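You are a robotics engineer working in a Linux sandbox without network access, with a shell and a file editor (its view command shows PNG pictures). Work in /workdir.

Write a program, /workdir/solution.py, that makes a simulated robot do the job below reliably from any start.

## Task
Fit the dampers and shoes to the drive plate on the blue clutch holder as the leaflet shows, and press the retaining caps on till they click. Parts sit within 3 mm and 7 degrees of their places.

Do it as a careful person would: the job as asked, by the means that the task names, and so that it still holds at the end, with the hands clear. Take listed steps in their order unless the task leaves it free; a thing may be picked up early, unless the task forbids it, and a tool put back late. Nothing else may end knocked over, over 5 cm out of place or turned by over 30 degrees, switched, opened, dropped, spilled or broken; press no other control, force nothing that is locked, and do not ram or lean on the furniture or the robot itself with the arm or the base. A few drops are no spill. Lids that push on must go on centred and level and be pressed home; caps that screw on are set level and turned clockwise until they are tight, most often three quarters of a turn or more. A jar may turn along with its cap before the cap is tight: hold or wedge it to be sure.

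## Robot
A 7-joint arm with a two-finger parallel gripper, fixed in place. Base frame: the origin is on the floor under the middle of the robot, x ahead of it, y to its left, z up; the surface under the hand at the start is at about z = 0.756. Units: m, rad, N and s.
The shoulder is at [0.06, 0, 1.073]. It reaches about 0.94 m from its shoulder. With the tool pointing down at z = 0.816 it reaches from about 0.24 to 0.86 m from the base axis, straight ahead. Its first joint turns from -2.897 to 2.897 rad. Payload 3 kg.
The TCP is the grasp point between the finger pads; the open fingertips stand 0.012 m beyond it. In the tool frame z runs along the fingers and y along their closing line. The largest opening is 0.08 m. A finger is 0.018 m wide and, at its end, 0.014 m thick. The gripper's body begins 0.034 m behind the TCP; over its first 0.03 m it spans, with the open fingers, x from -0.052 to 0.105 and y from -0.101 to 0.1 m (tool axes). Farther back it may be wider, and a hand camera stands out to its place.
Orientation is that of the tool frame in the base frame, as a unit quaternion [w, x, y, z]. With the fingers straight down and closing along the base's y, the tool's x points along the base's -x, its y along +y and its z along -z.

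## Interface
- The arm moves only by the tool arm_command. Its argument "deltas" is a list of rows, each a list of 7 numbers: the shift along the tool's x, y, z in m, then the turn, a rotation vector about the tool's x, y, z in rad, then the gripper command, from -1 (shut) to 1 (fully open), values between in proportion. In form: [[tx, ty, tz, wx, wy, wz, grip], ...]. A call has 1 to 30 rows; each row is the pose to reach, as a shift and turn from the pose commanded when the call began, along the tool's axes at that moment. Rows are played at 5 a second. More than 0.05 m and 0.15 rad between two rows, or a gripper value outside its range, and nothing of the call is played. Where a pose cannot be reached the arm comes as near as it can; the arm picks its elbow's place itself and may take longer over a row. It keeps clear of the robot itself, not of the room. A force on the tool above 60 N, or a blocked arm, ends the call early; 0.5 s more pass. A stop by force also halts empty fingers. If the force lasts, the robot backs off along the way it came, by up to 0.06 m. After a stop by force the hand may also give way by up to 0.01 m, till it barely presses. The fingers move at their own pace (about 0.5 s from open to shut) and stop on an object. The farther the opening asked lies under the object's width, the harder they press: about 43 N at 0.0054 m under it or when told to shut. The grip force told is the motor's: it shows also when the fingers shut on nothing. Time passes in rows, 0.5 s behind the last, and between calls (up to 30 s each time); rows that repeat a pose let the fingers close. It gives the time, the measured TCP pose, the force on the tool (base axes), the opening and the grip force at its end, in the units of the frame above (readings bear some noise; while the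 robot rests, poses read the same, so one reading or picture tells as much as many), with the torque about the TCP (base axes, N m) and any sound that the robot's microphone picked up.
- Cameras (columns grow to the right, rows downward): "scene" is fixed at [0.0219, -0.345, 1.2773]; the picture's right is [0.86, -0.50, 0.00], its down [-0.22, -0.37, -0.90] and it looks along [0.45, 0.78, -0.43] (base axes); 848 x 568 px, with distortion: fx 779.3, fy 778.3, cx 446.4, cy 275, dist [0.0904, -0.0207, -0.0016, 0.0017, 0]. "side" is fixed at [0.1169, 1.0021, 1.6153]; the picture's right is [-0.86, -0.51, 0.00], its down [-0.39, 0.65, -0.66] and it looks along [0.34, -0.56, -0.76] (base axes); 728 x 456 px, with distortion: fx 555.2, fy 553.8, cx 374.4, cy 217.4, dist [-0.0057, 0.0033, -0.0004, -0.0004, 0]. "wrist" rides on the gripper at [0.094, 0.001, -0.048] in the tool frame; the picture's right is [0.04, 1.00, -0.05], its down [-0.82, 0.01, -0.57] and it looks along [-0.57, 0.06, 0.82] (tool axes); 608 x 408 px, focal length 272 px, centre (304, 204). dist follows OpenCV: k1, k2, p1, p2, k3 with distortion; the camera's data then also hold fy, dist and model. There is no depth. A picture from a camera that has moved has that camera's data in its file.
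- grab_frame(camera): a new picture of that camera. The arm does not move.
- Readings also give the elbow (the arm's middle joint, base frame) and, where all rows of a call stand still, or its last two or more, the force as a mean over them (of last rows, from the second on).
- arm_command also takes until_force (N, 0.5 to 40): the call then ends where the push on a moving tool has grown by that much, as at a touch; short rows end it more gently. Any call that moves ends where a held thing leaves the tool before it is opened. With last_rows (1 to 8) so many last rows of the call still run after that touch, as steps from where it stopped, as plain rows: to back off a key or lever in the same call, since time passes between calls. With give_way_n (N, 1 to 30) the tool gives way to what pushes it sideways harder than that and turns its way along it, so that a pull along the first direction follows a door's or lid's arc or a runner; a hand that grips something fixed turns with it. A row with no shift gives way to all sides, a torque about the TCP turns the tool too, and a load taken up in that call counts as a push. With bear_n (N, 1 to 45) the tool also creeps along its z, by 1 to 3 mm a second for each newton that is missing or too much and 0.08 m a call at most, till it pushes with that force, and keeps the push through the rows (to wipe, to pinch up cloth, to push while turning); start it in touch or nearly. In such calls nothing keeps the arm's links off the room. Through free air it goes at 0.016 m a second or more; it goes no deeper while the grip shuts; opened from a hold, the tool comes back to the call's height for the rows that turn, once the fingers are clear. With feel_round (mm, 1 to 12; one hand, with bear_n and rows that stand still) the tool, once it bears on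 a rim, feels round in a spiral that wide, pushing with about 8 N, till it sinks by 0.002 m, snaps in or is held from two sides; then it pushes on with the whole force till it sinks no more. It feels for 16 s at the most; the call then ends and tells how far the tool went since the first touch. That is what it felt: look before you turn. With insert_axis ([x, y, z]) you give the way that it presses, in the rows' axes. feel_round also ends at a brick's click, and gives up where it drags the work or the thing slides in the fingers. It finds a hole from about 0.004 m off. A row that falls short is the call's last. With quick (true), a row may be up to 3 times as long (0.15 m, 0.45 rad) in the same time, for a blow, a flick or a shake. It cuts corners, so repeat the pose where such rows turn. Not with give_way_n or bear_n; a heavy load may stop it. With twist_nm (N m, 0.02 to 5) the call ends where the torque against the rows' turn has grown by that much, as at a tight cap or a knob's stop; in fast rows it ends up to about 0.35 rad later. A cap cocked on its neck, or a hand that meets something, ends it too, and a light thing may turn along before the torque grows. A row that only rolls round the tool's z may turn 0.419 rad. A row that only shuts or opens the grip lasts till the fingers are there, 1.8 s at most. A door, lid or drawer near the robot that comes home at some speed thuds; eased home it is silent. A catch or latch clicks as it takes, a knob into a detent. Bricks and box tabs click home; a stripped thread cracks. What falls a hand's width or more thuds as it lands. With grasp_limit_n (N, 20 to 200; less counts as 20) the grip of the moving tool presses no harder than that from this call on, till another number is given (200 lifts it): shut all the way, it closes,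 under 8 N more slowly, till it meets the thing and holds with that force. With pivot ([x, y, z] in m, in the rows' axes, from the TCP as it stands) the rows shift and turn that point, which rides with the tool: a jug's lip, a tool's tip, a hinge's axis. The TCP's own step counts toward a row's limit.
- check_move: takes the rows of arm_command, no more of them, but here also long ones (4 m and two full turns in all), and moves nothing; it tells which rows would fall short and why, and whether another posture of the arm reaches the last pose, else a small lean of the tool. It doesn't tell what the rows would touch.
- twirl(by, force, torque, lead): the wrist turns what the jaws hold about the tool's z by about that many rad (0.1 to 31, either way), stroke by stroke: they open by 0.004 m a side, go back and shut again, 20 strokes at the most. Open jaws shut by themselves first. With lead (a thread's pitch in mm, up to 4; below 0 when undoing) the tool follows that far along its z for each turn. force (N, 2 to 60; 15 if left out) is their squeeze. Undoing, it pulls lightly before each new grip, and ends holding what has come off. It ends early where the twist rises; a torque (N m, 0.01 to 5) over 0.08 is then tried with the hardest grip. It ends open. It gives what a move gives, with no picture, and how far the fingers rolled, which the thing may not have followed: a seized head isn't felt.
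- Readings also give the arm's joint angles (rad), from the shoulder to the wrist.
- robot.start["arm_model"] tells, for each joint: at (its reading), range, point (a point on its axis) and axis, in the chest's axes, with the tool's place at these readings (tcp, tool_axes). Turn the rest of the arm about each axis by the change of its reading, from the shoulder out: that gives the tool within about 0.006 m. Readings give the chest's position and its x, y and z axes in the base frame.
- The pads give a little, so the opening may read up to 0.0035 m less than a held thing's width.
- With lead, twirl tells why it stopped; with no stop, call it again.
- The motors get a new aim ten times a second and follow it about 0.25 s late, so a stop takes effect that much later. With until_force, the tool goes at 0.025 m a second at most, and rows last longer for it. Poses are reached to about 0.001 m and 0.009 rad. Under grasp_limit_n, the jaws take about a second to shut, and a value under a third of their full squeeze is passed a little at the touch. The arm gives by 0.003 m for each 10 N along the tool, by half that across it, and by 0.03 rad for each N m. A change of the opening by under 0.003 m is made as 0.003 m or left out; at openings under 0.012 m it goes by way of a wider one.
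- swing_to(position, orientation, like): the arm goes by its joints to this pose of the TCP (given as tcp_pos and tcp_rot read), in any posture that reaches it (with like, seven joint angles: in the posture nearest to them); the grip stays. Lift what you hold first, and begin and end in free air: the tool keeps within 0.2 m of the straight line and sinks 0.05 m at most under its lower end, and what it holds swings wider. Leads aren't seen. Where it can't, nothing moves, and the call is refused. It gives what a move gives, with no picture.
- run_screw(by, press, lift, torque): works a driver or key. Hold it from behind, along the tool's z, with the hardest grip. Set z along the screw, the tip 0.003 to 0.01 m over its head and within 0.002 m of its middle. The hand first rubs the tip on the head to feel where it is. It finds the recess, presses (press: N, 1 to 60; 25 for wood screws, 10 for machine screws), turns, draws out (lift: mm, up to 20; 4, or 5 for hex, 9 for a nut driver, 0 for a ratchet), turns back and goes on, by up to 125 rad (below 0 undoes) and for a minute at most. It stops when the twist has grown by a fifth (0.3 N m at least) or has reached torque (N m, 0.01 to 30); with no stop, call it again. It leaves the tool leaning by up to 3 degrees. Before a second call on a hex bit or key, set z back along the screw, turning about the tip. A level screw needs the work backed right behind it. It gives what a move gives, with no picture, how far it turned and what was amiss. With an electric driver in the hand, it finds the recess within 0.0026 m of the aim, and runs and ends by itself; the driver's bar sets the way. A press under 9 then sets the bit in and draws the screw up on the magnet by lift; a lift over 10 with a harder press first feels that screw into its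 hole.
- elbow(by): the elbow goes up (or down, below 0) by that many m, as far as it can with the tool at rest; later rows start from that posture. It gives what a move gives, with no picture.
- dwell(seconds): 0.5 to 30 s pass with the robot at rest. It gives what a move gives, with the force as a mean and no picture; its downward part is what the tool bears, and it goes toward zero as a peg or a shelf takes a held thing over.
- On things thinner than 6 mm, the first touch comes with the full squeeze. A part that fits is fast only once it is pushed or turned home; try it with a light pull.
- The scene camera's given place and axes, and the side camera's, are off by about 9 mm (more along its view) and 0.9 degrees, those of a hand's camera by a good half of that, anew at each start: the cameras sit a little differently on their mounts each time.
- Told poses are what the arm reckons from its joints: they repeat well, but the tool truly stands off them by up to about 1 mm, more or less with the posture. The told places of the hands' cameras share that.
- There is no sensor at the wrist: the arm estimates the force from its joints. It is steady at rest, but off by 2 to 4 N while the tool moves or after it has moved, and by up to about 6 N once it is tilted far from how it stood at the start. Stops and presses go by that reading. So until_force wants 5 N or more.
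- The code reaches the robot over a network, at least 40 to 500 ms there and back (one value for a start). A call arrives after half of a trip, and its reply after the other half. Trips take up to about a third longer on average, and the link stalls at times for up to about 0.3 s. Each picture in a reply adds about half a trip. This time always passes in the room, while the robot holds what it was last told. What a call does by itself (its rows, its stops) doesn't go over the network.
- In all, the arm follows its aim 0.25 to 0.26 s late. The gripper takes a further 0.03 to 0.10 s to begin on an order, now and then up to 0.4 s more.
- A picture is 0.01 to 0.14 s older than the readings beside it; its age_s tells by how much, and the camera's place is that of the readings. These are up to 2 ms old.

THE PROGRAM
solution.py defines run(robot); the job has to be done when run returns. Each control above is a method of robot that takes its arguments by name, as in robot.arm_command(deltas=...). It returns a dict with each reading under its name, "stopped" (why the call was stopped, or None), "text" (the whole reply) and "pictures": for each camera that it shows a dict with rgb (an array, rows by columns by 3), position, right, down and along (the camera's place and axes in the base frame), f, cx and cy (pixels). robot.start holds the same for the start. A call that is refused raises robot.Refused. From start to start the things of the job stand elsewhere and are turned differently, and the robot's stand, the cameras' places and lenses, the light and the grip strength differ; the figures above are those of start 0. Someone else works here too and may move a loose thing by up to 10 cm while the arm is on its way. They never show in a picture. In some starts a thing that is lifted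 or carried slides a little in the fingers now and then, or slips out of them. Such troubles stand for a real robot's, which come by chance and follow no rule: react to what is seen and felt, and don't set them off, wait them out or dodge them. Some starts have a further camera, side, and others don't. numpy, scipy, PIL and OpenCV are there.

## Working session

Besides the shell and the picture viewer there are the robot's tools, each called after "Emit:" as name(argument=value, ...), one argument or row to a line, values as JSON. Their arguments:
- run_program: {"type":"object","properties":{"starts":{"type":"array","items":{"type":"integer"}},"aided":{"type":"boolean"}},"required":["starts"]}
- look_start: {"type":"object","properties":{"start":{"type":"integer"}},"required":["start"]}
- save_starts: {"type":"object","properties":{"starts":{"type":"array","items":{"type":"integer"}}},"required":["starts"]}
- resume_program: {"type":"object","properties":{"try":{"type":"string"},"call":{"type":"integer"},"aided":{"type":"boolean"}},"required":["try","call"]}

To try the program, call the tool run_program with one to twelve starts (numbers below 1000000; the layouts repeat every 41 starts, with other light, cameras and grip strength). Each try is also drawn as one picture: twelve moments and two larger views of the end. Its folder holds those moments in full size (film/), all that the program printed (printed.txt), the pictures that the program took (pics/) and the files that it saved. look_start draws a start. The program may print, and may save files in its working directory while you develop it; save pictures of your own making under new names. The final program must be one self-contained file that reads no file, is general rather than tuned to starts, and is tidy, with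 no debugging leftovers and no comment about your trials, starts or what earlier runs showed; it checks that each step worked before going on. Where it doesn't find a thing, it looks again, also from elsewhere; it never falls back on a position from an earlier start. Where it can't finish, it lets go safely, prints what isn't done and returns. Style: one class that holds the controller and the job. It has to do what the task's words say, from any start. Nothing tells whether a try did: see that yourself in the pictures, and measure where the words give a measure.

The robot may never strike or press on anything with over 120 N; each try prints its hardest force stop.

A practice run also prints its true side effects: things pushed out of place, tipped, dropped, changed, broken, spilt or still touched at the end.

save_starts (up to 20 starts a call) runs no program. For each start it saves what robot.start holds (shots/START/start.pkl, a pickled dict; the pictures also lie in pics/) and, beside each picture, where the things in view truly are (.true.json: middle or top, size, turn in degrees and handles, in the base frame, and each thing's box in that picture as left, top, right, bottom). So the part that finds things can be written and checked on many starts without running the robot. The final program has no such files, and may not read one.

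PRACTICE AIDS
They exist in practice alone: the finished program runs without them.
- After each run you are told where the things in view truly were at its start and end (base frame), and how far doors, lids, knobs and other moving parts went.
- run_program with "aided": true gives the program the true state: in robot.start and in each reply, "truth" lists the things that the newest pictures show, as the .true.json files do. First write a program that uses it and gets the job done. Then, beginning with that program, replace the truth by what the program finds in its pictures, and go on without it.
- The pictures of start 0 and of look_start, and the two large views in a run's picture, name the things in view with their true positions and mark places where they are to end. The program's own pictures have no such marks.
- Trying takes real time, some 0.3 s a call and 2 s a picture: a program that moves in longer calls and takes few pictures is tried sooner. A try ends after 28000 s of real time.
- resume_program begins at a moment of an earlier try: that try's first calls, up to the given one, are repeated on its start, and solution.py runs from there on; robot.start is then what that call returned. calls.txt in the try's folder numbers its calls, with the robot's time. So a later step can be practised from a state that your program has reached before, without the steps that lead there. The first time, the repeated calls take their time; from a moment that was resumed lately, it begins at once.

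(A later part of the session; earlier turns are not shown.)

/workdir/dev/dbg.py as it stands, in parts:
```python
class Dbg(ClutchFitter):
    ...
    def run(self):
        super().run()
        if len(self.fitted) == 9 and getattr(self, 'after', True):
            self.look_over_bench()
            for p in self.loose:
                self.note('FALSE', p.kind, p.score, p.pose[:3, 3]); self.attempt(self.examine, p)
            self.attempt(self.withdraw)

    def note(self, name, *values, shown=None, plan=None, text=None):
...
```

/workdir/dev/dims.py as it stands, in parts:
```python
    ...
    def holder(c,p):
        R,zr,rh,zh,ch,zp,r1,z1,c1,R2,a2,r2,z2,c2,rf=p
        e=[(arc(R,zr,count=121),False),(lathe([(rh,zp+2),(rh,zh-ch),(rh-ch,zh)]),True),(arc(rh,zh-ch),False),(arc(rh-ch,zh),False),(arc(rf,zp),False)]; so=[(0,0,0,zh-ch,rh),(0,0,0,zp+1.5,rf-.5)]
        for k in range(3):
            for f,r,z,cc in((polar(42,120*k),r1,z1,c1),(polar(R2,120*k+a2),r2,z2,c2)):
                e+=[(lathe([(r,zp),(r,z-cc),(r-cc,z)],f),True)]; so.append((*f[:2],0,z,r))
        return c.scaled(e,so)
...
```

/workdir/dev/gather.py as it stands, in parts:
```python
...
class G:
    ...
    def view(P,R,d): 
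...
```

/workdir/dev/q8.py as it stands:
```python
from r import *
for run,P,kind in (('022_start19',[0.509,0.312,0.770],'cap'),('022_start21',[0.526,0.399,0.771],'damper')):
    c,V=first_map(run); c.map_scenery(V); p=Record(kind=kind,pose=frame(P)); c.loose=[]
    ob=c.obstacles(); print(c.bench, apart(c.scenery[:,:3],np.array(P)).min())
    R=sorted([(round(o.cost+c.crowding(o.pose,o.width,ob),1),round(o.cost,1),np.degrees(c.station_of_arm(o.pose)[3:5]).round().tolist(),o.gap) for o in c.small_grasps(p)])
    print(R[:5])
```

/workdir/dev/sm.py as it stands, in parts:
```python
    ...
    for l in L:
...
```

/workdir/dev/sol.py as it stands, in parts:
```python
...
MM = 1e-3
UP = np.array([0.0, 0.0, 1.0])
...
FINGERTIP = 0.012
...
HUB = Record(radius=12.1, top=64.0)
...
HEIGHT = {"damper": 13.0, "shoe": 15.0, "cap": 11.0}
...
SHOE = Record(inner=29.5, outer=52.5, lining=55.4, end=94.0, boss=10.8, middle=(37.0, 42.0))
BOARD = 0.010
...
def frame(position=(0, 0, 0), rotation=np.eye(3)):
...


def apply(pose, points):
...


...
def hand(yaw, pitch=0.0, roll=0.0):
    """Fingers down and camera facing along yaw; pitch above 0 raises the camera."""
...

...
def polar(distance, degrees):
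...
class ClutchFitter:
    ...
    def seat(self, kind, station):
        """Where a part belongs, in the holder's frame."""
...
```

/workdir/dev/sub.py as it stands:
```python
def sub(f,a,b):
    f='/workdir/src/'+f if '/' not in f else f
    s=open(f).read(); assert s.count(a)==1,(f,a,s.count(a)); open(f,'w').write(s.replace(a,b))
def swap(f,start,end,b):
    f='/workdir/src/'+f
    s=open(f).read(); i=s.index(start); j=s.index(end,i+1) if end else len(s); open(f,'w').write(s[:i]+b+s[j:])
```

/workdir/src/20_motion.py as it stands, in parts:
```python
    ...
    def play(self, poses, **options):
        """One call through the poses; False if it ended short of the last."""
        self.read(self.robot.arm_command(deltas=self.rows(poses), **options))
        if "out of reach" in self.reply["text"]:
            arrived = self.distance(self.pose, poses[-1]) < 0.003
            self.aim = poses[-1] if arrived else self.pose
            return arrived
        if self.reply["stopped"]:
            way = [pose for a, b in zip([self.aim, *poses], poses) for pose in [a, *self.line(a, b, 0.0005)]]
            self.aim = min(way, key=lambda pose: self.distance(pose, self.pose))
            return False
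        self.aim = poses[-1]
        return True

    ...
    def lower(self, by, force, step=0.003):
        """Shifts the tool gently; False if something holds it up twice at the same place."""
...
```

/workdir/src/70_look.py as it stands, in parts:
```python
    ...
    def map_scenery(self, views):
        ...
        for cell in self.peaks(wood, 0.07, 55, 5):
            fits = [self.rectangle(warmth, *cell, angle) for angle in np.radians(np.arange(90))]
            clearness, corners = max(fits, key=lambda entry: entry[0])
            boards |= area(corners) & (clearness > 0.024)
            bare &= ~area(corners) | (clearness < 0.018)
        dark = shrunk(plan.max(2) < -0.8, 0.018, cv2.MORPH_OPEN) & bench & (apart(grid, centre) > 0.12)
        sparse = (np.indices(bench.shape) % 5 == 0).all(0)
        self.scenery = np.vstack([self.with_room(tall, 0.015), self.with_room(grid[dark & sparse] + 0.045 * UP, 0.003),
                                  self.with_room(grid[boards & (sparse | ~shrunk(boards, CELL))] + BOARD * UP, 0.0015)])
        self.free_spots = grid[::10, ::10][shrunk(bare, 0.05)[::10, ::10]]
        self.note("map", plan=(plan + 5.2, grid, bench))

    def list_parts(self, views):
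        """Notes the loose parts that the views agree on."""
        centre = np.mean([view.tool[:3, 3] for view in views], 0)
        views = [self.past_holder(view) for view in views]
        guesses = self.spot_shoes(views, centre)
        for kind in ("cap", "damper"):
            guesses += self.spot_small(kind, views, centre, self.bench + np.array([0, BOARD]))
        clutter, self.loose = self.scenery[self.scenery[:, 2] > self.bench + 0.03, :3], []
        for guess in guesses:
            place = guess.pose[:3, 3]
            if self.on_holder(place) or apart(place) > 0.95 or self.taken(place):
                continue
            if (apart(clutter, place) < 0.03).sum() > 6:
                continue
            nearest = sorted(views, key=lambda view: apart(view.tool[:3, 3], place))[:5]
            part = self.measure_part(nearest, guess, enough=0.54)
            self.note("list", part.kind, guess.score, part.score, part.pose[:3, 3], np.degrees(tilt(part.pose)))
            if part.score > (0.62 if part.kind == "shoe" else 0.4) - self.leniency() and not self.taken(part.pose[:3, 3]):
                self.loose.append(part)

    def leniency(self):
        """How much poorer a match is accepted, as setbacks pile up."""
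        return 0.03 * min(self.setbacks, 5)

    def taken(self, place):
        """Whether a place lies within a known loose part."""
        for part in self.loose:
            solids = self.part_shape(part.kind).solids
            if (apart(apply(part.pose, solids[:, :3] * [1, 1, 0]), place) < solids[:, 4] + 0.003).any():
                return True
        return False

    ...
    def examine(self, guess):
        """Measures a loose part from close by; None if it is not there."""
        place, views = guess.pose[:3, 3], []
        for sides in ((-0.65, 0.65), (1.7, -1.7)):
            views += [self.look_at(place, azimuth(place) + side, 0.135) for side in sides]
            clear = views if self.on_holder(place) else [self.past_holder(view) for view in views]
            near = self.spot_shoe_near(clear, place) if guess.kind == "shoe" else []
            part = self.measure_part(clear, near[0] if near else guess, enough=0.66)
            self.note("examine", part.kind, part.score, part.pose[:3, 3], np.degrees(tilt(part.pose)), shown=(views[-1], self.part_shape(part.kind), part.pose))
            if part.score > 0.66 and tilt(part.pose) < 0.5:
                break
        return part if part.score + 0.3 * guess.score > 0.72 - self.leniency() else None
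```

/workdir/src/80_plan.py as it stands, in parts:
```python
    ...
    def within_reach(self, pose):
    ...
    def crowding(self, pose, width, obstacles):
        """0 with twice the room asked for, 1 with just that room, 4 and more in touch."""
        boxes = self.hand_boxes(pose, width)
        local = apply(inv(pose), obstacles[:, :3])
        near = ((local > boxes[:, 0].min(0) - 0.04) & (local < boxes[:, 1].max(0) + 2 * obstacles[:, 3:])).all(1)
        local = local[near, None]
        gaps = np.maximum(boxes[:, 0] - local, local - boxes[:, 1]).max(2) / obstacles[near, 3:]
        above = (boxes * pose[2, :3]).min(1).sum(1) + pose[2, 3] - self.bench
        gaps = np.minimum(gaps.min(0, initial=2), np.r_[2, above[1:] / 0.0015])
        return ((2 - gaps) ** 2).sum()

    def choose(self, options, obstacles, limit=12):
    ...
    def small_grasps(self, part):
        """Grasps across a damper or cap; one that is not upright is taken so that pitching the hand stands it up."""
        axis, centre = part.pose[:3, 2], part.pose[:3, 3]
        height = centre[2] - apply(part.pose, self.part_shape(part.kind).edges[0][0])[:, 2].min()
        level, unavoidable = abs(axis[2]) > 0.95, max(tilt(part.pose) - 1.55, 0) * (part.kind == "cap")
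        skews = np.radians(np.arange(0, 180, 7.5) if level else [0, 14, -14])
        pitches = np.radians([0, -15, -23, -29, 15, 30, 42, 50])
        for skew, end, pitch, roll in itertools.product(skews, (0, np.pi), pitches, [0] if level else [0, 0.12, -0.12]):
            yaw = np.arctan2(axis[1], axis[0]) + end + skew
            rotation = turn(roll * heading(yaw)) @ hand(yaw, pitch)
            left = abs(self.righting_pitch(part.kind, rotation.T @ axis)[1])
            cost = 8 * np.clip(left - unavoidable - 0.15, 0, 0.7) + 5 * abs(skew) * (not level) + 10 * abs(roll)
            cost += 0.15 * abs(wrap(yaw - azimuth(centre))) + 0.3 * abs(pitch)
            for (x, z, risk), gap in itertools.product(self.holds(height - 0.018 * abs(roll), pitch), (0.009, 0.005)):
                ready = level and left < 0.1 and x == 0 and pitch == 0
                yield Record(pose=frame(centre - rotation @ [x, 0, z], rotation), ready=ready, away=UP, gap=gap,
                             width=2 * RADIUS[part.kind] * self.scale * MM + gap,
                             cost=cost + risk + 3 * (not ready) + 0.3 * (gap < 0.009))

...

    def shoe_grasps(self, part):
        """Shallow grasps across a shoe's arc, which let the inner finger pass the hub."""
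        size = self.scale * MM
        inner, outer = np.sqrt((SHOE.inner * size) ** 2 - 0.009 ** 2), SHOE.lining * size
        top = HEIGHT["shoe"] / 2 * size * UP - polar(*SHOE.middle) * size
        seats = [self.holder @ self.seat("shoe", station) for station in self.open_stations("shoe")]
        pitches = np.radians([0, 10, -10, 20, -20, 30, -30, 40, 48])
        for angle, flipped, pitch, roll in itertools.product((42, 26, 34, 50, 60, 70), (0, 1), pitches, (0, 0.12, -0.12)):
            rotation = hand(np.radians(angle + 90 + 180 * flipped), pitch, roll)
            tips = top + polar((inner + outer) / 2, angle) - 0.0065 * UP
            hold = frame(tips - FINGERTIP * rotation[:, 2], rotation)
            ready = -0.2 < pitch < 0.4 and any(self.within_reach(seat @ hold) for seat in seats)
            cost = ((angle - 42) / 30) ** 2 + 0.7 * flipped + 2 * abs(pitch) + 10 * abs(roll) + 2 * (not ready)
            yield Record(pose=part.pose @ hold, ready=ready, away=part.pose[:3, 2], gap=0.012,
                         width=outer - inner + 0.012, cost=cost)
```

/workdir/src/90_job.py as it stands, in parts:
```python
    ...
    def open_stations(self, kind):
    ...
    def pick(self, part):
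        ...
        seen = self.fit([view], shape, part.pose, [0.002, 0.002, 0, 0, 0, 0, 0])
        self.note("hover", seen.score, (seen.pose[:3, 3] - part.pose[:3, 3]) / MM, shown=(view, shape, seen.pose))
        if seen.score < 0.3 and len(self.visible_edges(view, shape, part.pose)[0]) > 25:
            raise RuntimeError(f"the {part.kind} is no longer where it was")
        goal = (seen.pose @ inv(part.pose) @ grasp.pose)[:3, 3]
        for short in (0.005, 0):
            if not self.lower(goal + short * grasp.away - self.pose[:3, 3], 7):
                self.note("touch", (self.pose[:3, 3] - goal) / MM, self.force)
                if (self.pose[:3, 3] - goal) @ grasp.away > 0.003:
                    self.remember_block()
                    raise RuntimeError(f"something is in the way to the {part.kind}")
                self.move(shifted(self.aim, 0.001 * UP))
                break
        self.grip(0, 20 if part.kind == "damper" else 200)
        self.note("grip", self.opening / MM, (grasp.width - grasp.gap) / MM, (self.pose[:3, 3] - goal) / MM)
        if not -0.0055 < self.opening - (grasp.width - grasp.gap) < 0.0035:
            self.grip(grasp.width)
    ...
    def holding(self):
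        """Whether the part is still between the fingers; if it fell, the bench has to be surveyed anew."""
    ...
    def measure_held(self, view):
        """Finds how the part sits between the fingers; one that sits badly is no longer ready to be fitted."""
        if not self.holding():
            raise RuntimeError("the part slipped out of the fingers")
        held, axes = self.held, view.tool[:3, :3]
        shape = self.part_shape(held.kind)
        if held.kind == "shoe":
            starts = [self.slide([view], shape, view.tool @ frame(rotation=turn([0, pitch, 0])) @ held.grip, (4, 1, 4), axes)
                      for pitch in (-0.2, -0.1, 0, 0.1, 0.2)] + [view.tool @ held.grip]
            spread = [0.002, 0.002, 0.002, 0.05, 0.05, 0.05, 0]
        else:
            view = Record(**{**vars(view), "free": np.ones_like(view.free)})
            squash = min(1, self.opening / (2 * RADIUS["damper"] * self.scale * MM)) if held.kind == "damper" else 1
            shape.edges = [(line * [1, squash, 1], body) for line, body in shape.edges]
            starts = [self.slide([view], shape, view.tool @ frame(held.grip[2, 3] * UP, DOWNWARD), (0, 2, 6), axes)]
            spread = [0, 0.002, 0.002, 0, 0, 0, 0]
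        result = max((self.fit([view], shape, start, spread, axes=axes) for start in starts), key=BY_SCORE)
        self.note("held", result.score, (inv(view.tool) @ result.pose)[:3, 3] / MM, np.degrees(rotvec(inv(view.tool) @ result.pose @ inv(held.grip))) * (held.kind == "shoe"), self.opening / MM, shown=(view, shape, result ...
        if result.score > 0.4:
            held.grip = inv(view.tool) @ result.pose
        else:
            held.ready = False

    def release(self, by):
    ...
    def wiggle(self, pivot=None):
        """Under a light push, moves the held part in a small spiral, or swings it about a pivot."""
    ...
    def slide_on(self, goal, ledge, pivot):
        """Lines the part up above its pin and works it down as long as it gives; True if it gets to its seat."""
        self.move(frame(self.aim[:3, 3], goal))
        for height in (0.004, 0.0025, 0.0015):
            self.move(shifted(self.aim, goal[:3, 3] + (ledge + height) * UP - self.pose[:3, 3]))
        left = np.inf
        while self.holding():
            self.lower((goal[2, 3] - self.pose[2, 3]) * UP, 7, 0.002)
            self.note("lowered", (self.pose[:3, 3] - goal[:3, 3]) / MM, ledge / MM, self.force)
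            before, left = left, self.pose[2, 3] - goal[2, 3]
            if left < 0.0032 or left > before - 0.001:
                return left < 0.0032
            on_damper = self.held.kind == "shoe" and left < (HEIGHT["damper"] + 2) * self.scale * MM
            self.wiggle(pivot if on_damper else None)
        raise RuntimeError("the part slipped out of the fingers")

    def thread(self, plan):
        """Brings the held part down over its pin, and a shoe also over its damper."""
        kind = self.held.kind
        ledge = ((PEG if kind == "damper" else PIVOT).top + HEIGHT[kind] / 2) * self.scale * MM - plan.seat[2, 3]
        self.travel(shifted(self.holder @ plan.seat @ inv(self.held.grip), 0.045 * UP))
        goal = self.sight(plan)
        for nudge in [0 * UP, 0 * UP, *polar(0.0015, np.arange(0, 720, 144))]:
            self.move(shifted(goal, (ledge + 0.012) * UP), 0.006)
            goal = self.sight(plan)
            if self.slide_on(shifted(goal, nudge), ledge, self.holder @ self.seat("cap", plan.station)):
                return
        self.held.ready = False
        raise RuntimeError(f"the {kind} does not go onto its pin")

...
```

```bash
cd /workdir/dev && python - <<'E'
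from sub import *
sub('20_motion.py','''        if "out of reach" in self.reply["text"]:
''','''        if self.held is not None and "left the tool" in self.reply["text"]:
            self.aim, self.held, self.loose = self.pose, None, []
            raise RuntimeError("the part slipped out of the fingers")
        if "out of reach" in self.reply["text"]:
''')
sub('70_look.py','+ BOARD * UP, 0.0015)])','+ BOARD * UP, 0.0025)])')
sub('70_look.py','''            if part.score > (0.62 if part.kind == "shoe" else 0.4) - self.leniency() and not self.taken(part.pose[:3, 3]):
                self.loose.append(part)
''','''            if self.credible(part, 0.62 if part.kind == "shoe" else 0.4) and not self.taken(part.pose[:3, 3]):
                self.loose.append(part)
''')
swap('70_look.py','    def leniency(','    def taken(','''    def credible(self, part, least):
        """Whether a match stands above the bench, unlike a stain, and is good enough; setbacks lower the bar."""
        return part.pose[2, 3] > self.bench + 0.0025 and part.score > least - 0.025 * min(self.setbacks, 4)

''')
sub('70_look.py','return part if part.score + 0.3 * guess.score > 0.72 - self.leniency() else None','return part if self.credible(part, (0.8 if part.kind == "shoe" else 0.7) - 0.3 * guess.score) else None')
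sub('80_plan.py','''        gaps = np.minimum(gaps.min(0, initial=2), np.r_[2, above[1:] / 0.0015])
        return ((2 - gaps) ** 2).sum()
''','''        above[0] *= 2
        gaps = np.minimum(gaps.min(0, initial=2), above / 0.0015)
        return ((2 - gaps) ** 2 - 4 * gaps.clip(max=0)).sum()
''')
sub('80_plan.py','[0] if level else [0, 0.12, -0.12]):','(0, 0.11, -0.11, 0.18, -0.18)):\n            if level and pitch and roll:\n                continue')
sub('80_plan.py','ready = level and left < 0.1 and x == 0 and pitch == 0','ready = level and left < 0.1 and x == pitch == roll == 0')
sub('80_plan.py','ready=ready, away=UP, gap=gap,','ready=ready, away=UP, gap=gap, spare=0.003,')
swap('80_plan.py','    def shoe_grasps(',None,'''    def shoe_grasps(self, part):
        """Grasps across a shoe's arc, as deep as may be."""
        size = self.scale * MM
        inner, outer = np.sqrt((SHOE.inner * size) ** 2 - 0.009 ** 2), SHOE.lining * size
        top = HEIGHT["shoe"] / 2 * size * UP - polar(*SHOE.middle) * size
        seats = [self.holder @ self.seat("shoe", station) for station in self.open_stations("shoe")]
        pitches = np.radians([0, 10, -10, 20, -20, 30, -30, 40, 48])
        for angle, flipped, pitch, roll in itertools.product((42, 26, 34, 50, 60, 70), (0, 1), pitches, (0, 0.12, -0.12)):
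            rotation = hand(np.radians(angle + 90 + 180 * flipped), pitch, roll)
            cost = ((angle - 42) / 30) ** 2 + 0.7 * flipped + 1.5 * abs(pitch) + 8 * abs(roll)
            deepest = HEIGHT["shoe"] * size - 0.003 - 0.009 * abs(np.sin(pitch)) - 0.03 * abs(roll)
            for depth in {0.0065, max(0.0065, deepest)}:
                hold = frame(top + polar((inner + outer) / 2, angle) - depth * UP - FINGERTIP * rotation[:, 2], rotation)
                ready = -0.2 < pitch < 0.4 and any(self.within_reach(seat @ hold) for seat in seats)
                yield Record(pose=part.pose @ hold, ready=ready, away=part.pose[:3, 2], gap=0.012, spare=depth - 0.004,
                             width=outer - inner + 0.012, cost=cost + 2 * (not ready) + 150 * (0.012 - depth))
''')
sub('90_job.py','@ grasp.away > 0.003:','@ grasp.away > grasp.spare:')
sub('90_job.py','''        if result.score > 0.4:
            held.grip = inv(view.tool) @ result.pose
        else:
            held.ready = False
''','''        if result.score > 0.4:
            held.grip = inv(view.tool) @ result.pose
        depth = HEIGHT[held.kind] / 2 * self.scale * MM - apply(inv(held.grip), FINGERTIP * UP)[2]
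        held.ready &= result.score > 0.4 and depth > 0.0035
''')
swap('90_job.py','        left = np.inf\n        while self.holding','    def thread(','''        shoe, height = self.held.kind == "shoe", np.inf
        lowest = max(goal[2, 3], self.holder[2, 3] + shoe * (HUB.top * self.scale * MM - 0.005))
        while self.holding():
            self.lower((lowest - self.pose[2, 3]) * UP, 7, 0.002)
            self.note("lowered", (self.pose[:3, 3] - goal[:3, 3]) / MM, ledge / MM, self.force)
            before, height = height, self.pose[2, 3]
            if height < lowest + 0.0032 or height > before - 0.001:
                return height < lowest + 0.0032
            self.wiggle(pivot if shoe and height - goal[2, 3] < (HEIGHT["damper"] + 2) * self.scale * MM else None)
        raise RuntimeError("the part slipped out of the fingers")

''')
sub('90_job.py','''"""Lines the part up above its pin and works it down as long as it gives; True if it gets to its seat."""''','''"""Lines the part up above its pin and works it down as long as it gives.

        True if it gets to its seat, or a shoe as far as the hub lets the inner finger go.
        """''')
sub('/workdir/dev/dbg.py',"getattr(self, 'after', True)","getattr(self, 'after', False)")
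E
python q8.py | sed 's/np.float64//g'; cd ..; dev/mk.sh dev/dbg.py
```

```text
0.764169207708444 0.017383229141443874
[((0.2), (0.2), [-80.0, 0.0], 0.009), ((0.2), (0.2), [-72.0, 0.0], 0.009), ((0.3), (0.2), [-87.0, 0.0], 0.009), ((0.3), (0.2), [93.0, 0.0], 0.009), ((0.3), (0.3), [100.0, 0.0], 0.009)]
0.7645635496963433 0.0114693111752473
[((4.2), (4.1), [-3.0, 0.0], 0.009), ((4.3), (4.1), [4.0, -0.0], 0.009), ((4.4), (4.4), [-3.0, 0.0], 0.005), ((4.6), (4.4), [4.0, -0.0], 0.005), ((4.6), (4.6), [177.0, 0.0], 0.009)]
```

Emit:
run_program(
  starts=[11,13,36,21],
  aided=true,
)

```text
start 11: the program ran to its end; ended at 652 s after 449 calls; force stops 0; side effects: none; picture: runs/023_start11/film.png
truly, at the start (base frame, m): clutch holder middle [0.275, 0.517, 0.799], turned -100.0 degrees; rubber damper middle [0.447, 0.4, 0.785], turned 4.0 degrees; clutch shoe middle [0.106, 0.477, 0.782], turned 171.0 degrees; rubber damper middle [0.386, 0.349, 0.785], turned -77.0 degrees; clutch shoe middle [0.182, 0.611, 0.785], turned 40.0 degrees; rubber damper middle [0.379, 0.403, 0.785], turned -36.0 degrees; clutch shoe middle [0.135, 0.694, 0.785], turned -70.0 degrees; retaining cap middle [0.408, 0.432, 0.784], turned -158.0 degrees; retaining cap middle [0.378, 0.462, 0.784], turned 18.0 degrees; retaining cap middle [0.343, 0.414, 0.784], turned 10.0 degrees; damper board middle [0.366, 0.389, 0.773], turned -36.0 degrees; shoe board middle [0.146, 0.598, 0.773], turned -25.0 degrees; broken clip middle [0.34, 0.641, 0.77], turned 21.0 degrees
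truly, at the end (base frame, m): clutch holder middle [0.276, 0.517, 0.799], turned -100.0 degrees; rubber damper middle [0.295, 0.484, 0.811], turned 39.0 degrees; clutch shoe middle [0.276, 0.484, 0.812], turned -131.0 degrees; rubber damper middle [0.237, 0.516, 0.811], turned 13.0 degrees; clutch shoe middle [0.303, 0.534, 0.812], turned -11.0 degrees; rubber damper middle [0.294, 0.551, 0.811], turned -48.0 degrees; clutch shoe middle [0.247, 0.533, 0.812], turned 109.0 degrees; retaining cap middle [0.249, 0.486, 0.825], turned -147.0 degrees; retaining cap middle [0.316, 0.51, 0.825], turned 0.0 degrees; retaining cap middle [0.262, 0.556, 0.825], turned 22.0 degrees; damper board middle [0.366, 0.389, 0.773], turned -36.0 degrees; shoe board middle [0.146, 0.598, 0.773], turned -25.0 degrees; broken clip middle [0.34, 0.641, 0.77], turned 21.0 degrees
Setback: the damper is no longer where it was.
Setback: the shoe sits badly between the fingers.
Setback: the shoe sits badly between the fingers.
All dampers, shoes and caps are fitted.

start 13: the program ran to its end; ended at 619 s after 408 calls; force stops 0; side effects: none; picture: runs/023_start13/film.png
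truly, at the start (base frame, m): clutch holder middle [0.338, 0.602, 0.797], turned -47.0 degrees; rubber damper middle [0.529, 0.461, 0.78], turned 4.0 degrees; clutch shoe middle [0.174, 0.776, 0.782], turned -109.0 degrees; rubber damper middle [0.597, 0.493, 0.78], turned 1.0 degrees; clutch shoe middle [0.272, 0.818, 0.782], turned -5.0 degrees; rubber damper middle [0.514, 0.592, 0.771], turned -94.0 degrees; clutch shoe middle [0.237, 0.7, 0.782], turned -90.0 degrees; retaining cap middle [0.401, 0.521, 0.769], turned -62.0 degrees; retaining cap middle [0.523, 0.53, 0.779], turned -65.0 degrees; retaining cap middle [0.484, 0.454, 0.779], turned 23.0 degrees; damper board middle [0.519, 0.479, 0.768], turned -44.0 degrees
truly, at the end (base frame, m): clutch holder middle [0.34, 0.605, 0.797], turned -50.0 degrees; rubber damper middle [0.381, 0.599, 0.81], turned 54.0 degrees; clutch shoe middle [0.306, 0.591, 0.812], turned 160.0 degrees; rubber damper middle [0.323, 0.644, 0.81], turned 36.0 degrees; clutch shoe middle [0.368, 0.583, 0.812], turned -81.0 degrees; rubber damper middle [0.314, 0.572, 0.81], turned -134.0 degrees; clutch shoe middle [0.344, 0.641, 0.812], turned 39.0 degrees; retaining cap middle [0.297, 0.62, 0.826], turned -115.0 degrees; retaining cap middle [0.374, 0.634, 0.826], turned -48.0 degrees; retaining cap middle [0.348, 0.561, 0.826], turned 48.0 degrees; damper board middle [0.521, 0.479, 0.768], turned -44.0 degrees
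Setback: the part slipped out of the fingers.
All dampers, shoes and caps are fitted.

start 36: the program ran to its end; ended at 604 s after 382 calls; force stops 0; side effects: none; picture: runs/023_start36/film.png
truly, at the start (base frame, m): clutch holder middle [0.333, 0.59, 0.783], turned 123.0 degrees; rubber damper middle [0.44, 0.548, 0.768], turned -9.0 degrees; clutch shoe middle [0.123, 0.609, 0.769], turned -112.0 degrees; rubber damper middle [0.483, 0.499, 0.768], turned -140.0 degrees; clutch shoe middle [0.175, 0.684, 0.769], turned 17.0 degrees; rubber damper middle [0.452, 0.532, 0.768], turned 74.0 degrees; clutch shoe middle [0.249, 0.771, 0.769], turned 125.0 degrees; retaining cap middle [0.388, 0.506, 0.758], turned 9.0 degrees; retaining cap middle [0.49, 0.435, 0.768], turned -53.0 degrees; retaining cap middle [0.445, 0.403, 0.768], turned 119.0 degrees; damper board middle [0.472, 0.475, 0.758], turned -6.0 degrees
truly, at the end (base frame, m): clutch holder middle [0.334, 0.593, 0.783], turned 125.0 degrees; rubber damper middle [0.298, 0.601, 0.794], turned 69.0 degrees; clutch shoe middle [0.311, 0.614, 0.795], turned 94.0 degrees; rubber damper middle [0.359, 0.62, 0.794], turned -171.0 degrees; clutch shoe middle [0.363, 0.602, 0.795], turned -25.0 degrees; rubber damper middle [0.345, 0.558, 0.794], turned 31.0 degrees; clutch shoe middle [0.327, 0.562, 0.795], turned -146.0 degrees; retaining cap middle [0.37, 0.576, 0.808], turned 101.0 degrees; retaining cap middle [0.33, 0.633, 0.808], turned -33.0 degrees; retaining cap middle [0.301, 0.57, 0.808], turned 135.0 degrees; damper board middle [0.472, 0.475, 0.758], turned -6.0 degrees; shoe board middle [0.196, 0.693, 0.758], turned -43.0 degrees
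Setback: the fingers missed the damper.
All dampers, shoes and caps are fitted.

start 21: the program ran to its end; ended at 811 s after 523 calls; force stops 0; side effects: none; picture: runs/023_start21/film.png
truly, at the start (base frame, m): clutch holder middle [0.457, 0.5, 0.798], turned -92.0 degrees; rubber damper middle [0.526, 0.399, 0.771], turned 31.0 degrees; clutch shoe middle [0.215, 0.556, 0.781], turned -160.0 degrees; rubber damper middle [0.394, 0.378, 0.771], turned 37.0 degrees; clutch shoe middle [0.142, 0.638, 0.779], turned -137.0 degrees; rubber damper middle [0.504, 0.287, 0.771], turned 162.0 degrees; clutch shoe middle [0.313, 0.732, 0.783], turned 141.0 degrees; retaining cap middle [0.442, 0.328, 0.781], turned -163.0 degrees; retaining cap middle [0.363, 0.303, 0.77], turned 73.0 degrees; retaining cap middle [0.49, 0.315, 0.781], turned 96.0 degrees; damper board middle [0.461, 0.341, 0.77], turned -56.0 degrees; broken clip middle [0.546, 0.548, 0.766], turned -56.0 degrees; rag middle [0.774, 0.289, 0.783], its own corners [[0.763, 0.295, 0.774], [0.804, 0.291, 0.765], [0.897, 0.391, 0.766], [0.676, 0.319, 0.77]], 45% lying open
truly, at the end (base frame, m): clutch holder middle [0.457, 0.499, 0.798], turned -92.0 degrees; rubber damper middle [0.471, 0.539, 0.811], turned 38.0 degrees; clutch shoe middle [0.484, 0.523, 0.812], turned -3.0 degrees; rubber damper middle [0.484, 0.467, 0.811], turned 1.0 degrees; clutch shoe middle [0.423, 0.512, 0.812], turned 118.0 degrees; rubber damper middle [0.415, 0.492, 0.811], turned 39.0 degrees; clutch shoe middle [0.464, 0.464, 0.812], turned -123.0 degrees; retaining cap middle [0.502, 0.498, 0.826], turned -157.0 degrees; retaining cap middle [0.436, 0.539, 0.826], turned -156.0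 degrees; retaining cap middle [0.433, 0.461, 0.826], turned 101.0 degrees; damper board middle [0.461, 0.341, 0.77], turned -56.0 degrees; broken clip middle [0.546, 0.548, 0.766], turned -56.0 degrees
Setback: the shoe sits badly between the fingers.
All dampers, shoes and caps are fitted.
```

```bash
cd /workdir && ls && ls src dev && wc -l src/*.py && cat dev/mk.sh && python dev/sm.py 023
```

```text
__pycache__
dev
pics
runs
shots
solution.py
src
start0
dev:
base.py
cache
cal.py
cal0.pkl
data.py
dbg.py
dims.py
dims2.py
gather.py
geo.py
geo2.py
h.py
m.png
m1.png
mk.sh
mont.py
notes.txt
o.png
plan.png
q1.py
q2.py
q3.py
q4.py
q5.py
q6.py
q7.py
q8.py
r.py
sm.py
sol.py
sub.py
summ.py
t1.py
t10.py
t11.py
t12.py
t2.py
t20.py
t21.py
t22.py
t23.py
t3.py
t4.py
t5.py
t6.py
t7.py
t8.py
t9.py
x1.py
x2.py
x3.py

src:
00_head.py
10_init.py
20_motion.py
30_pictures.py
40_shapes.py
50_spot.py
60_fit.py
70_look.py
80_plan.py
90_job.py
  129 src/00_head.py
   21 src/10_init.py
   77 src/20_motion.py
  106 src/30_pictures.py
   60 src/40_shapes.py
  100 src/50_spot.py
  150 src/60_fit.py
  216 src/70_look.py
  177 src/80_plan.py
  316 src/90_job.py
 1352 total
#!/bin/bash
cd /workdir; cat src/*.py "$@" > solution.py; python -m py_compile solution.py
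023_start11 647s grasp 12 setdown 2 lowered 10 wig 1 holder 1 min held 0.55 track 0.62 seated 0.41 press [('T', 22), ('T', 24), ('T', 21)]
     168 SETBACK the damper is no longer where it was
     295 SETBACK the shoe sits badly between the fingers
     391 SETBACK the shoe sits badly between the fingers
023_start13 613s grasp 11 setdown 1 lowered 14 wig 5 holder 1 min held 0.52 track 0.64 seated 0.45 press [('T', 8), ('T', 11), ('T', 11)]
     191 SLIP damper from holder 50 height 115
     191 SETBACK the part slipped out of the fingers
023_start21 806s grasp 15 setdown 6 lowered 13 wig 4 holder 1 min held 0.53 track 0.55 seated 0.29 press [('T', 16), ('T', 14), ('T', 13)]
     354 SETBACK the shoe sits badly between the fingers
023_start36 598s grasp 10 setdown 0 lowered 14 wig 5 holder 1 min held 0.49 track 0.64 seated 0.41 press [('T', 31), ('T', 18), ('T', 30)]
     101 SETBACK the fingers missed the damper
```

```bash
cd /workdir && cat src/00_head.py src/10_init.py src/20_motion.py src/30_pictures.py
```

```text
"""Fits the dampers, shoes and retaining caps of a centrifugal clutch to its drive plate.

Lengths are in m and angles in rad, except in the drawings of the hand and the parts,
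which are in mm and degrees. A pose is a 4 x 4 matrix in the base frame.
"""
import itertools
from operator import attrgetter
from types import SimpleNamespace as Record

import cv2
import numpy as np
from numpy.linalg import inv, norm
from scipy import fft
from scipy.ndimage import gaussian_filter1d
from scipy.optimize import least_squares
from scipy.spatial import cKDTree
from scipy.spatial.transform import Rotation

MM = 1e-3
UP = np.array([0.0, 0.0, 1.0])
DOWNWARD = np.diag([-1.0, 1.0, -1.0])
SHOULDER = np.array([0.06, 0.0, 1.073])
WRIST_REACH = 0.716
WRIST_TURN = (-2.0, 3.57)
FINGERTIP = 0.012
NOMINAL_BENCH = 0.756
KINDS = ("damper", "shoe", "cap")

# The clutch; its common scale is measured at each start. Tops count from the bench.
PLATE = Record(radius=56.4, top=38.0)
HUB = Record(radius=12.1, top=64.0)
PIVOT = Record(circle=43.0, angle=0.0, radius=4.05, top=60.9, chamfer=0.8)
PEG = Record(circle=40.0, angle=72.0, radius=2.8, top=49.6, chamfer=0.3)
HEIGHT = {"damper": 13.0, "shoe": 15.0, "cap": 11.0}
RADIUS = {"damper": 6.4, "cap": 7.5}
SHOE = Record(inner=29.5, outer=52.5, lining=55.4, end=94.0, boss=10.8, middle=(37.0, 42.0))
BOARD = 0.010

# The plan of the bench on which parts and free room are sought.
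CELL, CELLS = 0.002, 450

# Search widths, in pixels, for the rounds of a fit.
FINE = (3, 2, 2, 1.5, 1.5, 1, 1, 1)
BY_SCORE = attrgetter("score")


def turn(vector):
    return Rotation.from_rotvec(vector).as_matrix()


def rotvec(matrix):
    return Rotation.from_matrix(matrix[:3, :3]).as_rotvec()


def frame(position=(0, 0, 0), rotation=np.eye(3)):
    pose = np.eye(4)
    pose[:3, :3], pose[:3, 3] = rotation[:3, :3], position
    return pose


def apply(pose, points):
    return np.asarray(points) @ pose[:3, :3].T + pose[:3, 3]


def shifted(pose, by):
    return frame(pose[:3, 3] + by, pose)


def hand(yaw, pitch=0.0, roll=0.0):
    """Fingers down and camera facing along yaw; pitch above 0 raises the camera."""
    return Rotation.from_euler("ZYX", [yaw, pitch, roll]).as_matrix() @ DOWNWARD


def hand_angles(pose):
    return Rotation.from_matrix(pose[:3, :3] @ DOWNWARD).as_euler("ZYX")


def heading(angle):
    return np.stack([np.cos(angle), np.sin(angle), np.zeros_like(angle)], -1)


def polar(distance, degrees):
    return distance * heading(np.radians(degrees))


def azimuth(point):
    return np.arctan2(point[..., 1] - SHOULDER[1], point[..., 0] - SHOULDER[0])


def apart(a, b=SHOULDER):
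    """Level distance."""
    return norm((a - b)[..., :2], axis=-1)


def wrap(angle, period=2 * np.pi):
    return (angle + period / 2) % period - period / 2


def tilt(pose):
    return np.arccos(np.clip(pose[2, 2], -1, 1))


def arc(radius, z, centre=0.0, span=(0, 360), count=41):
    return centre + polar(radius, np.linspace(*span, count)) + z * UP


def lathe(profile, centre=0.0):
    return np.vstack([arc(radius, z, centre)[:-1] for radius, z in profile])


def box(x, y, z):
    return np.array(list(itertools.product(x, y, z)), float)


def blur(image, sigma):
    return cv2.GaussianBlur(image, (0, 0), sigma)


def disc(radius):
    return cv2.getStructuringElement(cv2.MORPH_ELLIPSE, (2 * round(radius / CELL) + 1,) * 2)


def likeness(kind, rgb):
    """Grows with the yellow of brass for caps, and with darkness for all else."""
    red, green, blue = np.moveaxis(np.log(np.maximum(rgb, 0) + 15), -1, 0)
    return (red + 3 * green) / 4 - blue if kind == "cap" else -(red + green + blue) / 3


class ClutchFitter:
    """Controls the arm and does the job, with the wrist camera as its eye."""

    def __init__(self, robot):
        self.robot = robot
        self.clicked = False
        self.read(robot.start)
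        self.aim = self.pose.copy()
        self.width = 0.08
        picture = robot.grab_frame(camera="wrist")["pictures"]["wrist"]
        self.mount = inv(self.pose) @ self.told_pose(picture)
        self.fix = np.eye(4)
        self.bench = NOMINAL_BENCH
        self.scale = 1.0
        self.holder = None
        self.fitted = []
        self.loose = []
        self.held = None
        self.setbacks = 0
        self.cloud = np.zeros((0, 3))
        self.scenery = np.zeros((0, 4))
        self.free_spots = np.zeros((0, 3))

    # ------------------------------------------------------------------ moving
    # Rows count from the pose last commanded, so that pose is kept as self.aim.

    def read(self, reply):
        w, x, y, z = reply["tcp_rot"]
        self.pose = frame(reply["tcp_pos"], Rotation.from_quat([x, y, z, w]).as_matrix())
        self.force, self.opening = np.array(reply["contact_force"]), reply["opening"]
        self.reply = reply
        self.clicked |= any(line.startswith("heard") and "snap" in line for line in reply["text"].splitlines())

    def rows(self, poses):
        rows, turned = [], np.zeros(3)
        for step in inv(self.aim) @ poses:
            short = rotvec(step)
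            turned = short if norm(short - turned) < np.pi else short * (1 - 2 * np.pi / norm(short))
            rows.append(np.r_[step[:3, 3], turned, self.width / 0.04 - 1].tolist())
        return rows

    def play(self, poses, **options):
        """One call through the poses; False if it ended short of the last."""
        self.read(self.robot.arm_command(deltas=self.rows(poses), **options))
        if self.held is not None and "left the tool" in self.reply["text"]:
            self.aim, self.held, self.loose = self.pose, None, []
            raise RuntimeError("the part slipped out of the fingers")
        if "out of reach" in self.reply["text"]:
            arrived = self.distance(self.pose, poses[-1]) < 0.003
            self.aim = poses[-1] if arrived else self.pose
            return arrived
        if self.reply["stopped"]:
            way = [pose for a, b in zip([self.aim, *poses], poses) for pose in [a, *self.line(a, b, 0.0005)]]
            self.aim = min(way, key=lambda pose: self.distance(pose, self.pose))
            return False
        self.aim = poses[-1]
        return True

    @staticmethod
    def distance(a, b):
        return norm(a[:3, 3] - b[:3, 3]) + 0.1 * norm(a[:3, :3] - b[:3, :3])

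    @staticmethod
    def line(start, goal, step=0.035):
        shift, rotation = goal[:3, 3] - start[:3, 3], rotvec(goal @ inv(start))
        count = int(max(norm(shift), 0.3 * norm(rotation)) / step) + 1
        return [frame(start[:3, 3] + shift * share, turn(rotation * share) @ start[:3, :3])
                for share in np.arange(1, count + 1) / count]

    def follow(self, poses, rest=2):
        """Moves through free air and comes to rest."""
        poses = poses + poses[-1:] * rest
        for first in range(0, len(poses), 24):
            if not self.play(poses[first:first + 24]):
                raise RuntimeError(f"the arm fell short ({self.reply['stopped'] or 'out of reach'})")
        if norm(rotvec(self.pose @ inv(self.aim))) > 0.03:
            self.aim = frame(self.aim[:3, 3], self.pose)
        if rest and norm(self.pose[:3, 3] - self.aim[:3, 3]) > 0.002:
            self.aim = frame(self.pose[:3, 3], self.aim)

    def move(self, goal, step=0.035, rest=2):
        self.follow(self.line(self.aim, goal, step), rest)

    def lower(self, by, force, step=0.003):
        """Shifts the tool gently; False if something holds it up twice at the same place."""
        goal = self.pose[:3, 3] + by
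        for _ in range(5):
            before = self.pose[:3, 3]
            way = self.line(self.aim, shifted(self.aim, goal - before), max(step, norm(goal - before) / 29))
            if self.play(way, until_force=force):
                return True
            self.note("felt", (self.pose[:3, 3] - goal) / MM, self.force)
            if norm(self.pose[:3, 3] - before) < 0.001 or norm(self.force) > 2 * force:
                break
        return False

    def grip(self, width, force=200):
        self.width = float(np.clip(width, 0, 0.08))
        self.play([self.aim] * 3, grasp_limit_n=force)

    # ------------------------------------------------------------------ pictures

    @staticmethod
    def told_pose(picture):
        axes = np.array([picture["right"], picture["down"], picture["along"]]).T
        return frame(picture["position"], turn(rotvec(axes)))

    def make_view(self, picture):
        """A wrist picture with its camera's pose and a mask of what the fingers leave free."""
        told = self.told_pose(picture)
        view = Record(rgb=blur(picture["rgb"].astype(np.float32), 0.6), told=told, pose=told @ self.fix,
                      tool=told @ inv(self.mount), f=picture["f"], features=None,
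                      centre=np.array([picture["cx"], picture["cy"]]) - 0.5)
        free = np.ones(view.rgb.shape[:2], np.uint8)
        tip = box((-9, 9), (0, 14.5), (-6, 11))
        shank = np.vstack([box((-10, 10), (8, 16), [-6]), box((-11, 11), (17, 28), (-22, -40))])
        for piece, side in itertools.product((tip, shank), (-1, 1)):
            corners = (piece * MM + [0, self.opening / 2, 0]) * [1, side, 1]
            pixels = self.project(view, apply(view.tool, corners))
            cv2.fillConvexPoly(free, cv2.convexHull(np.round(pixels).astype(np.int32)), 0)
        view.free = cv2.erode(free, np.ones((5, 5)))
        edges = self.edge_field(view.rgb, 0.025)
        view.edges = np.dstack([edges.real, edges.imag])
        return view

    @staticmethod
    def project(view, points):
        local = (points - view.pose[:3, 3]) @ view.pose[:3, :3]
        return local[..., :2] / np.maximum(local[..., 2:], 1e-3) * view.f + view.centre

    @staticmethod
    def sample(image, pixels, how=cv2.INTER_LINEAR):
        return cv2.remap(image, pixels.astype(np.float32), None, how)

    def colours(self, view, points):
        """The colours seen at a grid of points; NaN where the view does not show them."""
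        pixels = self.project(view, points)
        rgb = self.sample(view.rgb, pixels)
        rgb[self.sample(view.free.astype(np.float32), pixels) < 0.999] = np.nan
        return rgb

    @staticmethod
    def plan_grid(centre, z, cells=CELLS, cell=CELL):
        steps = (np.arange(cells) - cells // 2) * cell
        x, y = np.meshgrid(centre[0] + steps, centre[1] + steps)
        return np.dstack([x, y, np.full_like(x, z)])

    @staticmethod
    def consensus(layers, share=0.5, least=1):
        """A quantile over the views that have a value; NaN where too few have one."""
        ordered = np.sort(layers, axis=0)
        count = np.isfinite(ordered).sum(0, keepdims=True)
        value = np.take_along_axis(ordered, np.round((count - 1) * share).astype(int), 0)
        return np.where(count >= least, value, np.nan)[0]

    @staticmethod
    def match_features(views):
        """Pairs of view numbers, and the two rays (camera axes) on which they see the same spot."""
        sift = cv2.SIFT_create(1500, contrastThreshold=0.01, enable_precise_upscale=True)
        for view in views:
            if view.features is None:
                points, codes = sift.detectAndCompute(view.rgb.mean(2).astype(np.uint8), view.free)
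                rays = np.c_[(np.array([p.pt for p in points]) - view.centre) / view.f, np.ones(len(points))]
                view.features = rays / norm(rays, axis=1)[:, None], np.sqrt(codes / codes.sum(1)[:, None])
        pairs, rays = [], []
        for (i, one), (j, other) in itertools.combinations(enumerate(views), 2):
            if 0.04 < norm(one.told[:3, 3] - other.told[:3, 3]) < 0.32:
                alike = one.features[1] @ other.features[1].T
                a, b = np.arange(len(alike)), alike.argmax(1)
                best, mutual = alike[a, b], alike.argmax(0)[b] == a
                alike[a, b] = 0
                good = mutual & (1 - best < 0.7 * (1 - alike.max(1)))
                pairs += [(i, j)] * good.sum()
                rays.append(np.stack([one.features[0][a[good]], other.features[0][b[good]]], 1))
        return np.array(pairs), np.concatenate(rays)

    def calibrate(self, views):
        """Finds how the camera truly sits and the bench's height; returns the spots seen, in space."""
        pairs, rays = self.match_features(views)
        told = np.array([view.told for view in views])

        def cross_rays(x):
            poses = (told @ frame(x[:3] * MM, turn(x[3:] * MM)))[pairs]
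            origin, along = poses[..., :3, 3], np.einsum("nkij,nkj->nki", poses[..., :3, :3], rays)
            base, normal = origin[:, 1] - origin[:, 0], np.cross(along[:, 0], along[:, 1])
            sine = norm(normal, axis=1) + 1e-9
            depth = np.stack([(np.cross(base, along[:, k]) * normal).sum(1) / sine ** 2 for k in (1, 0)], 1)
            miss = (base * normal).sum(1) / sine / norm(depth, axis=1)
            return miss, depth.min(1), (origin + along * depth[..., None]).mean(1)

        x = np.zeros(6)
        for tolerance in (0.06, 0.02, 0.008, 0.003):
            miss, depth, _ = cross_rays(x)
            keep = (abs(miss) < tolerance) & (depth > 0.05) & (depth < 0.7)
            pairs, rays = pairs[keep], rays[keep]
            _, group, count = np.unique(pairs @ [len(views), 1], return_inverse=True, return_counts=True)
            weight = np.sqrt(20 / (20 + count[group]))
            x = least_squares(lambda y: np.r_[np.arcsinh(cross_rays(y)[0] * 4 / tolerance) * weight, y / 20], x).x
        self.fix = frame(x[:3] * MM, turn(x[3:] * MM))
        for view in views:
            view.pose = view.told @ self.fix
        cloud = cross_rays(x)[2]
        for band in (0.03, 0.004):
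            self.bench = np.median(cloud[abs(cloud[:, 2] - self.bench) < band, 2])
        return cloud
```

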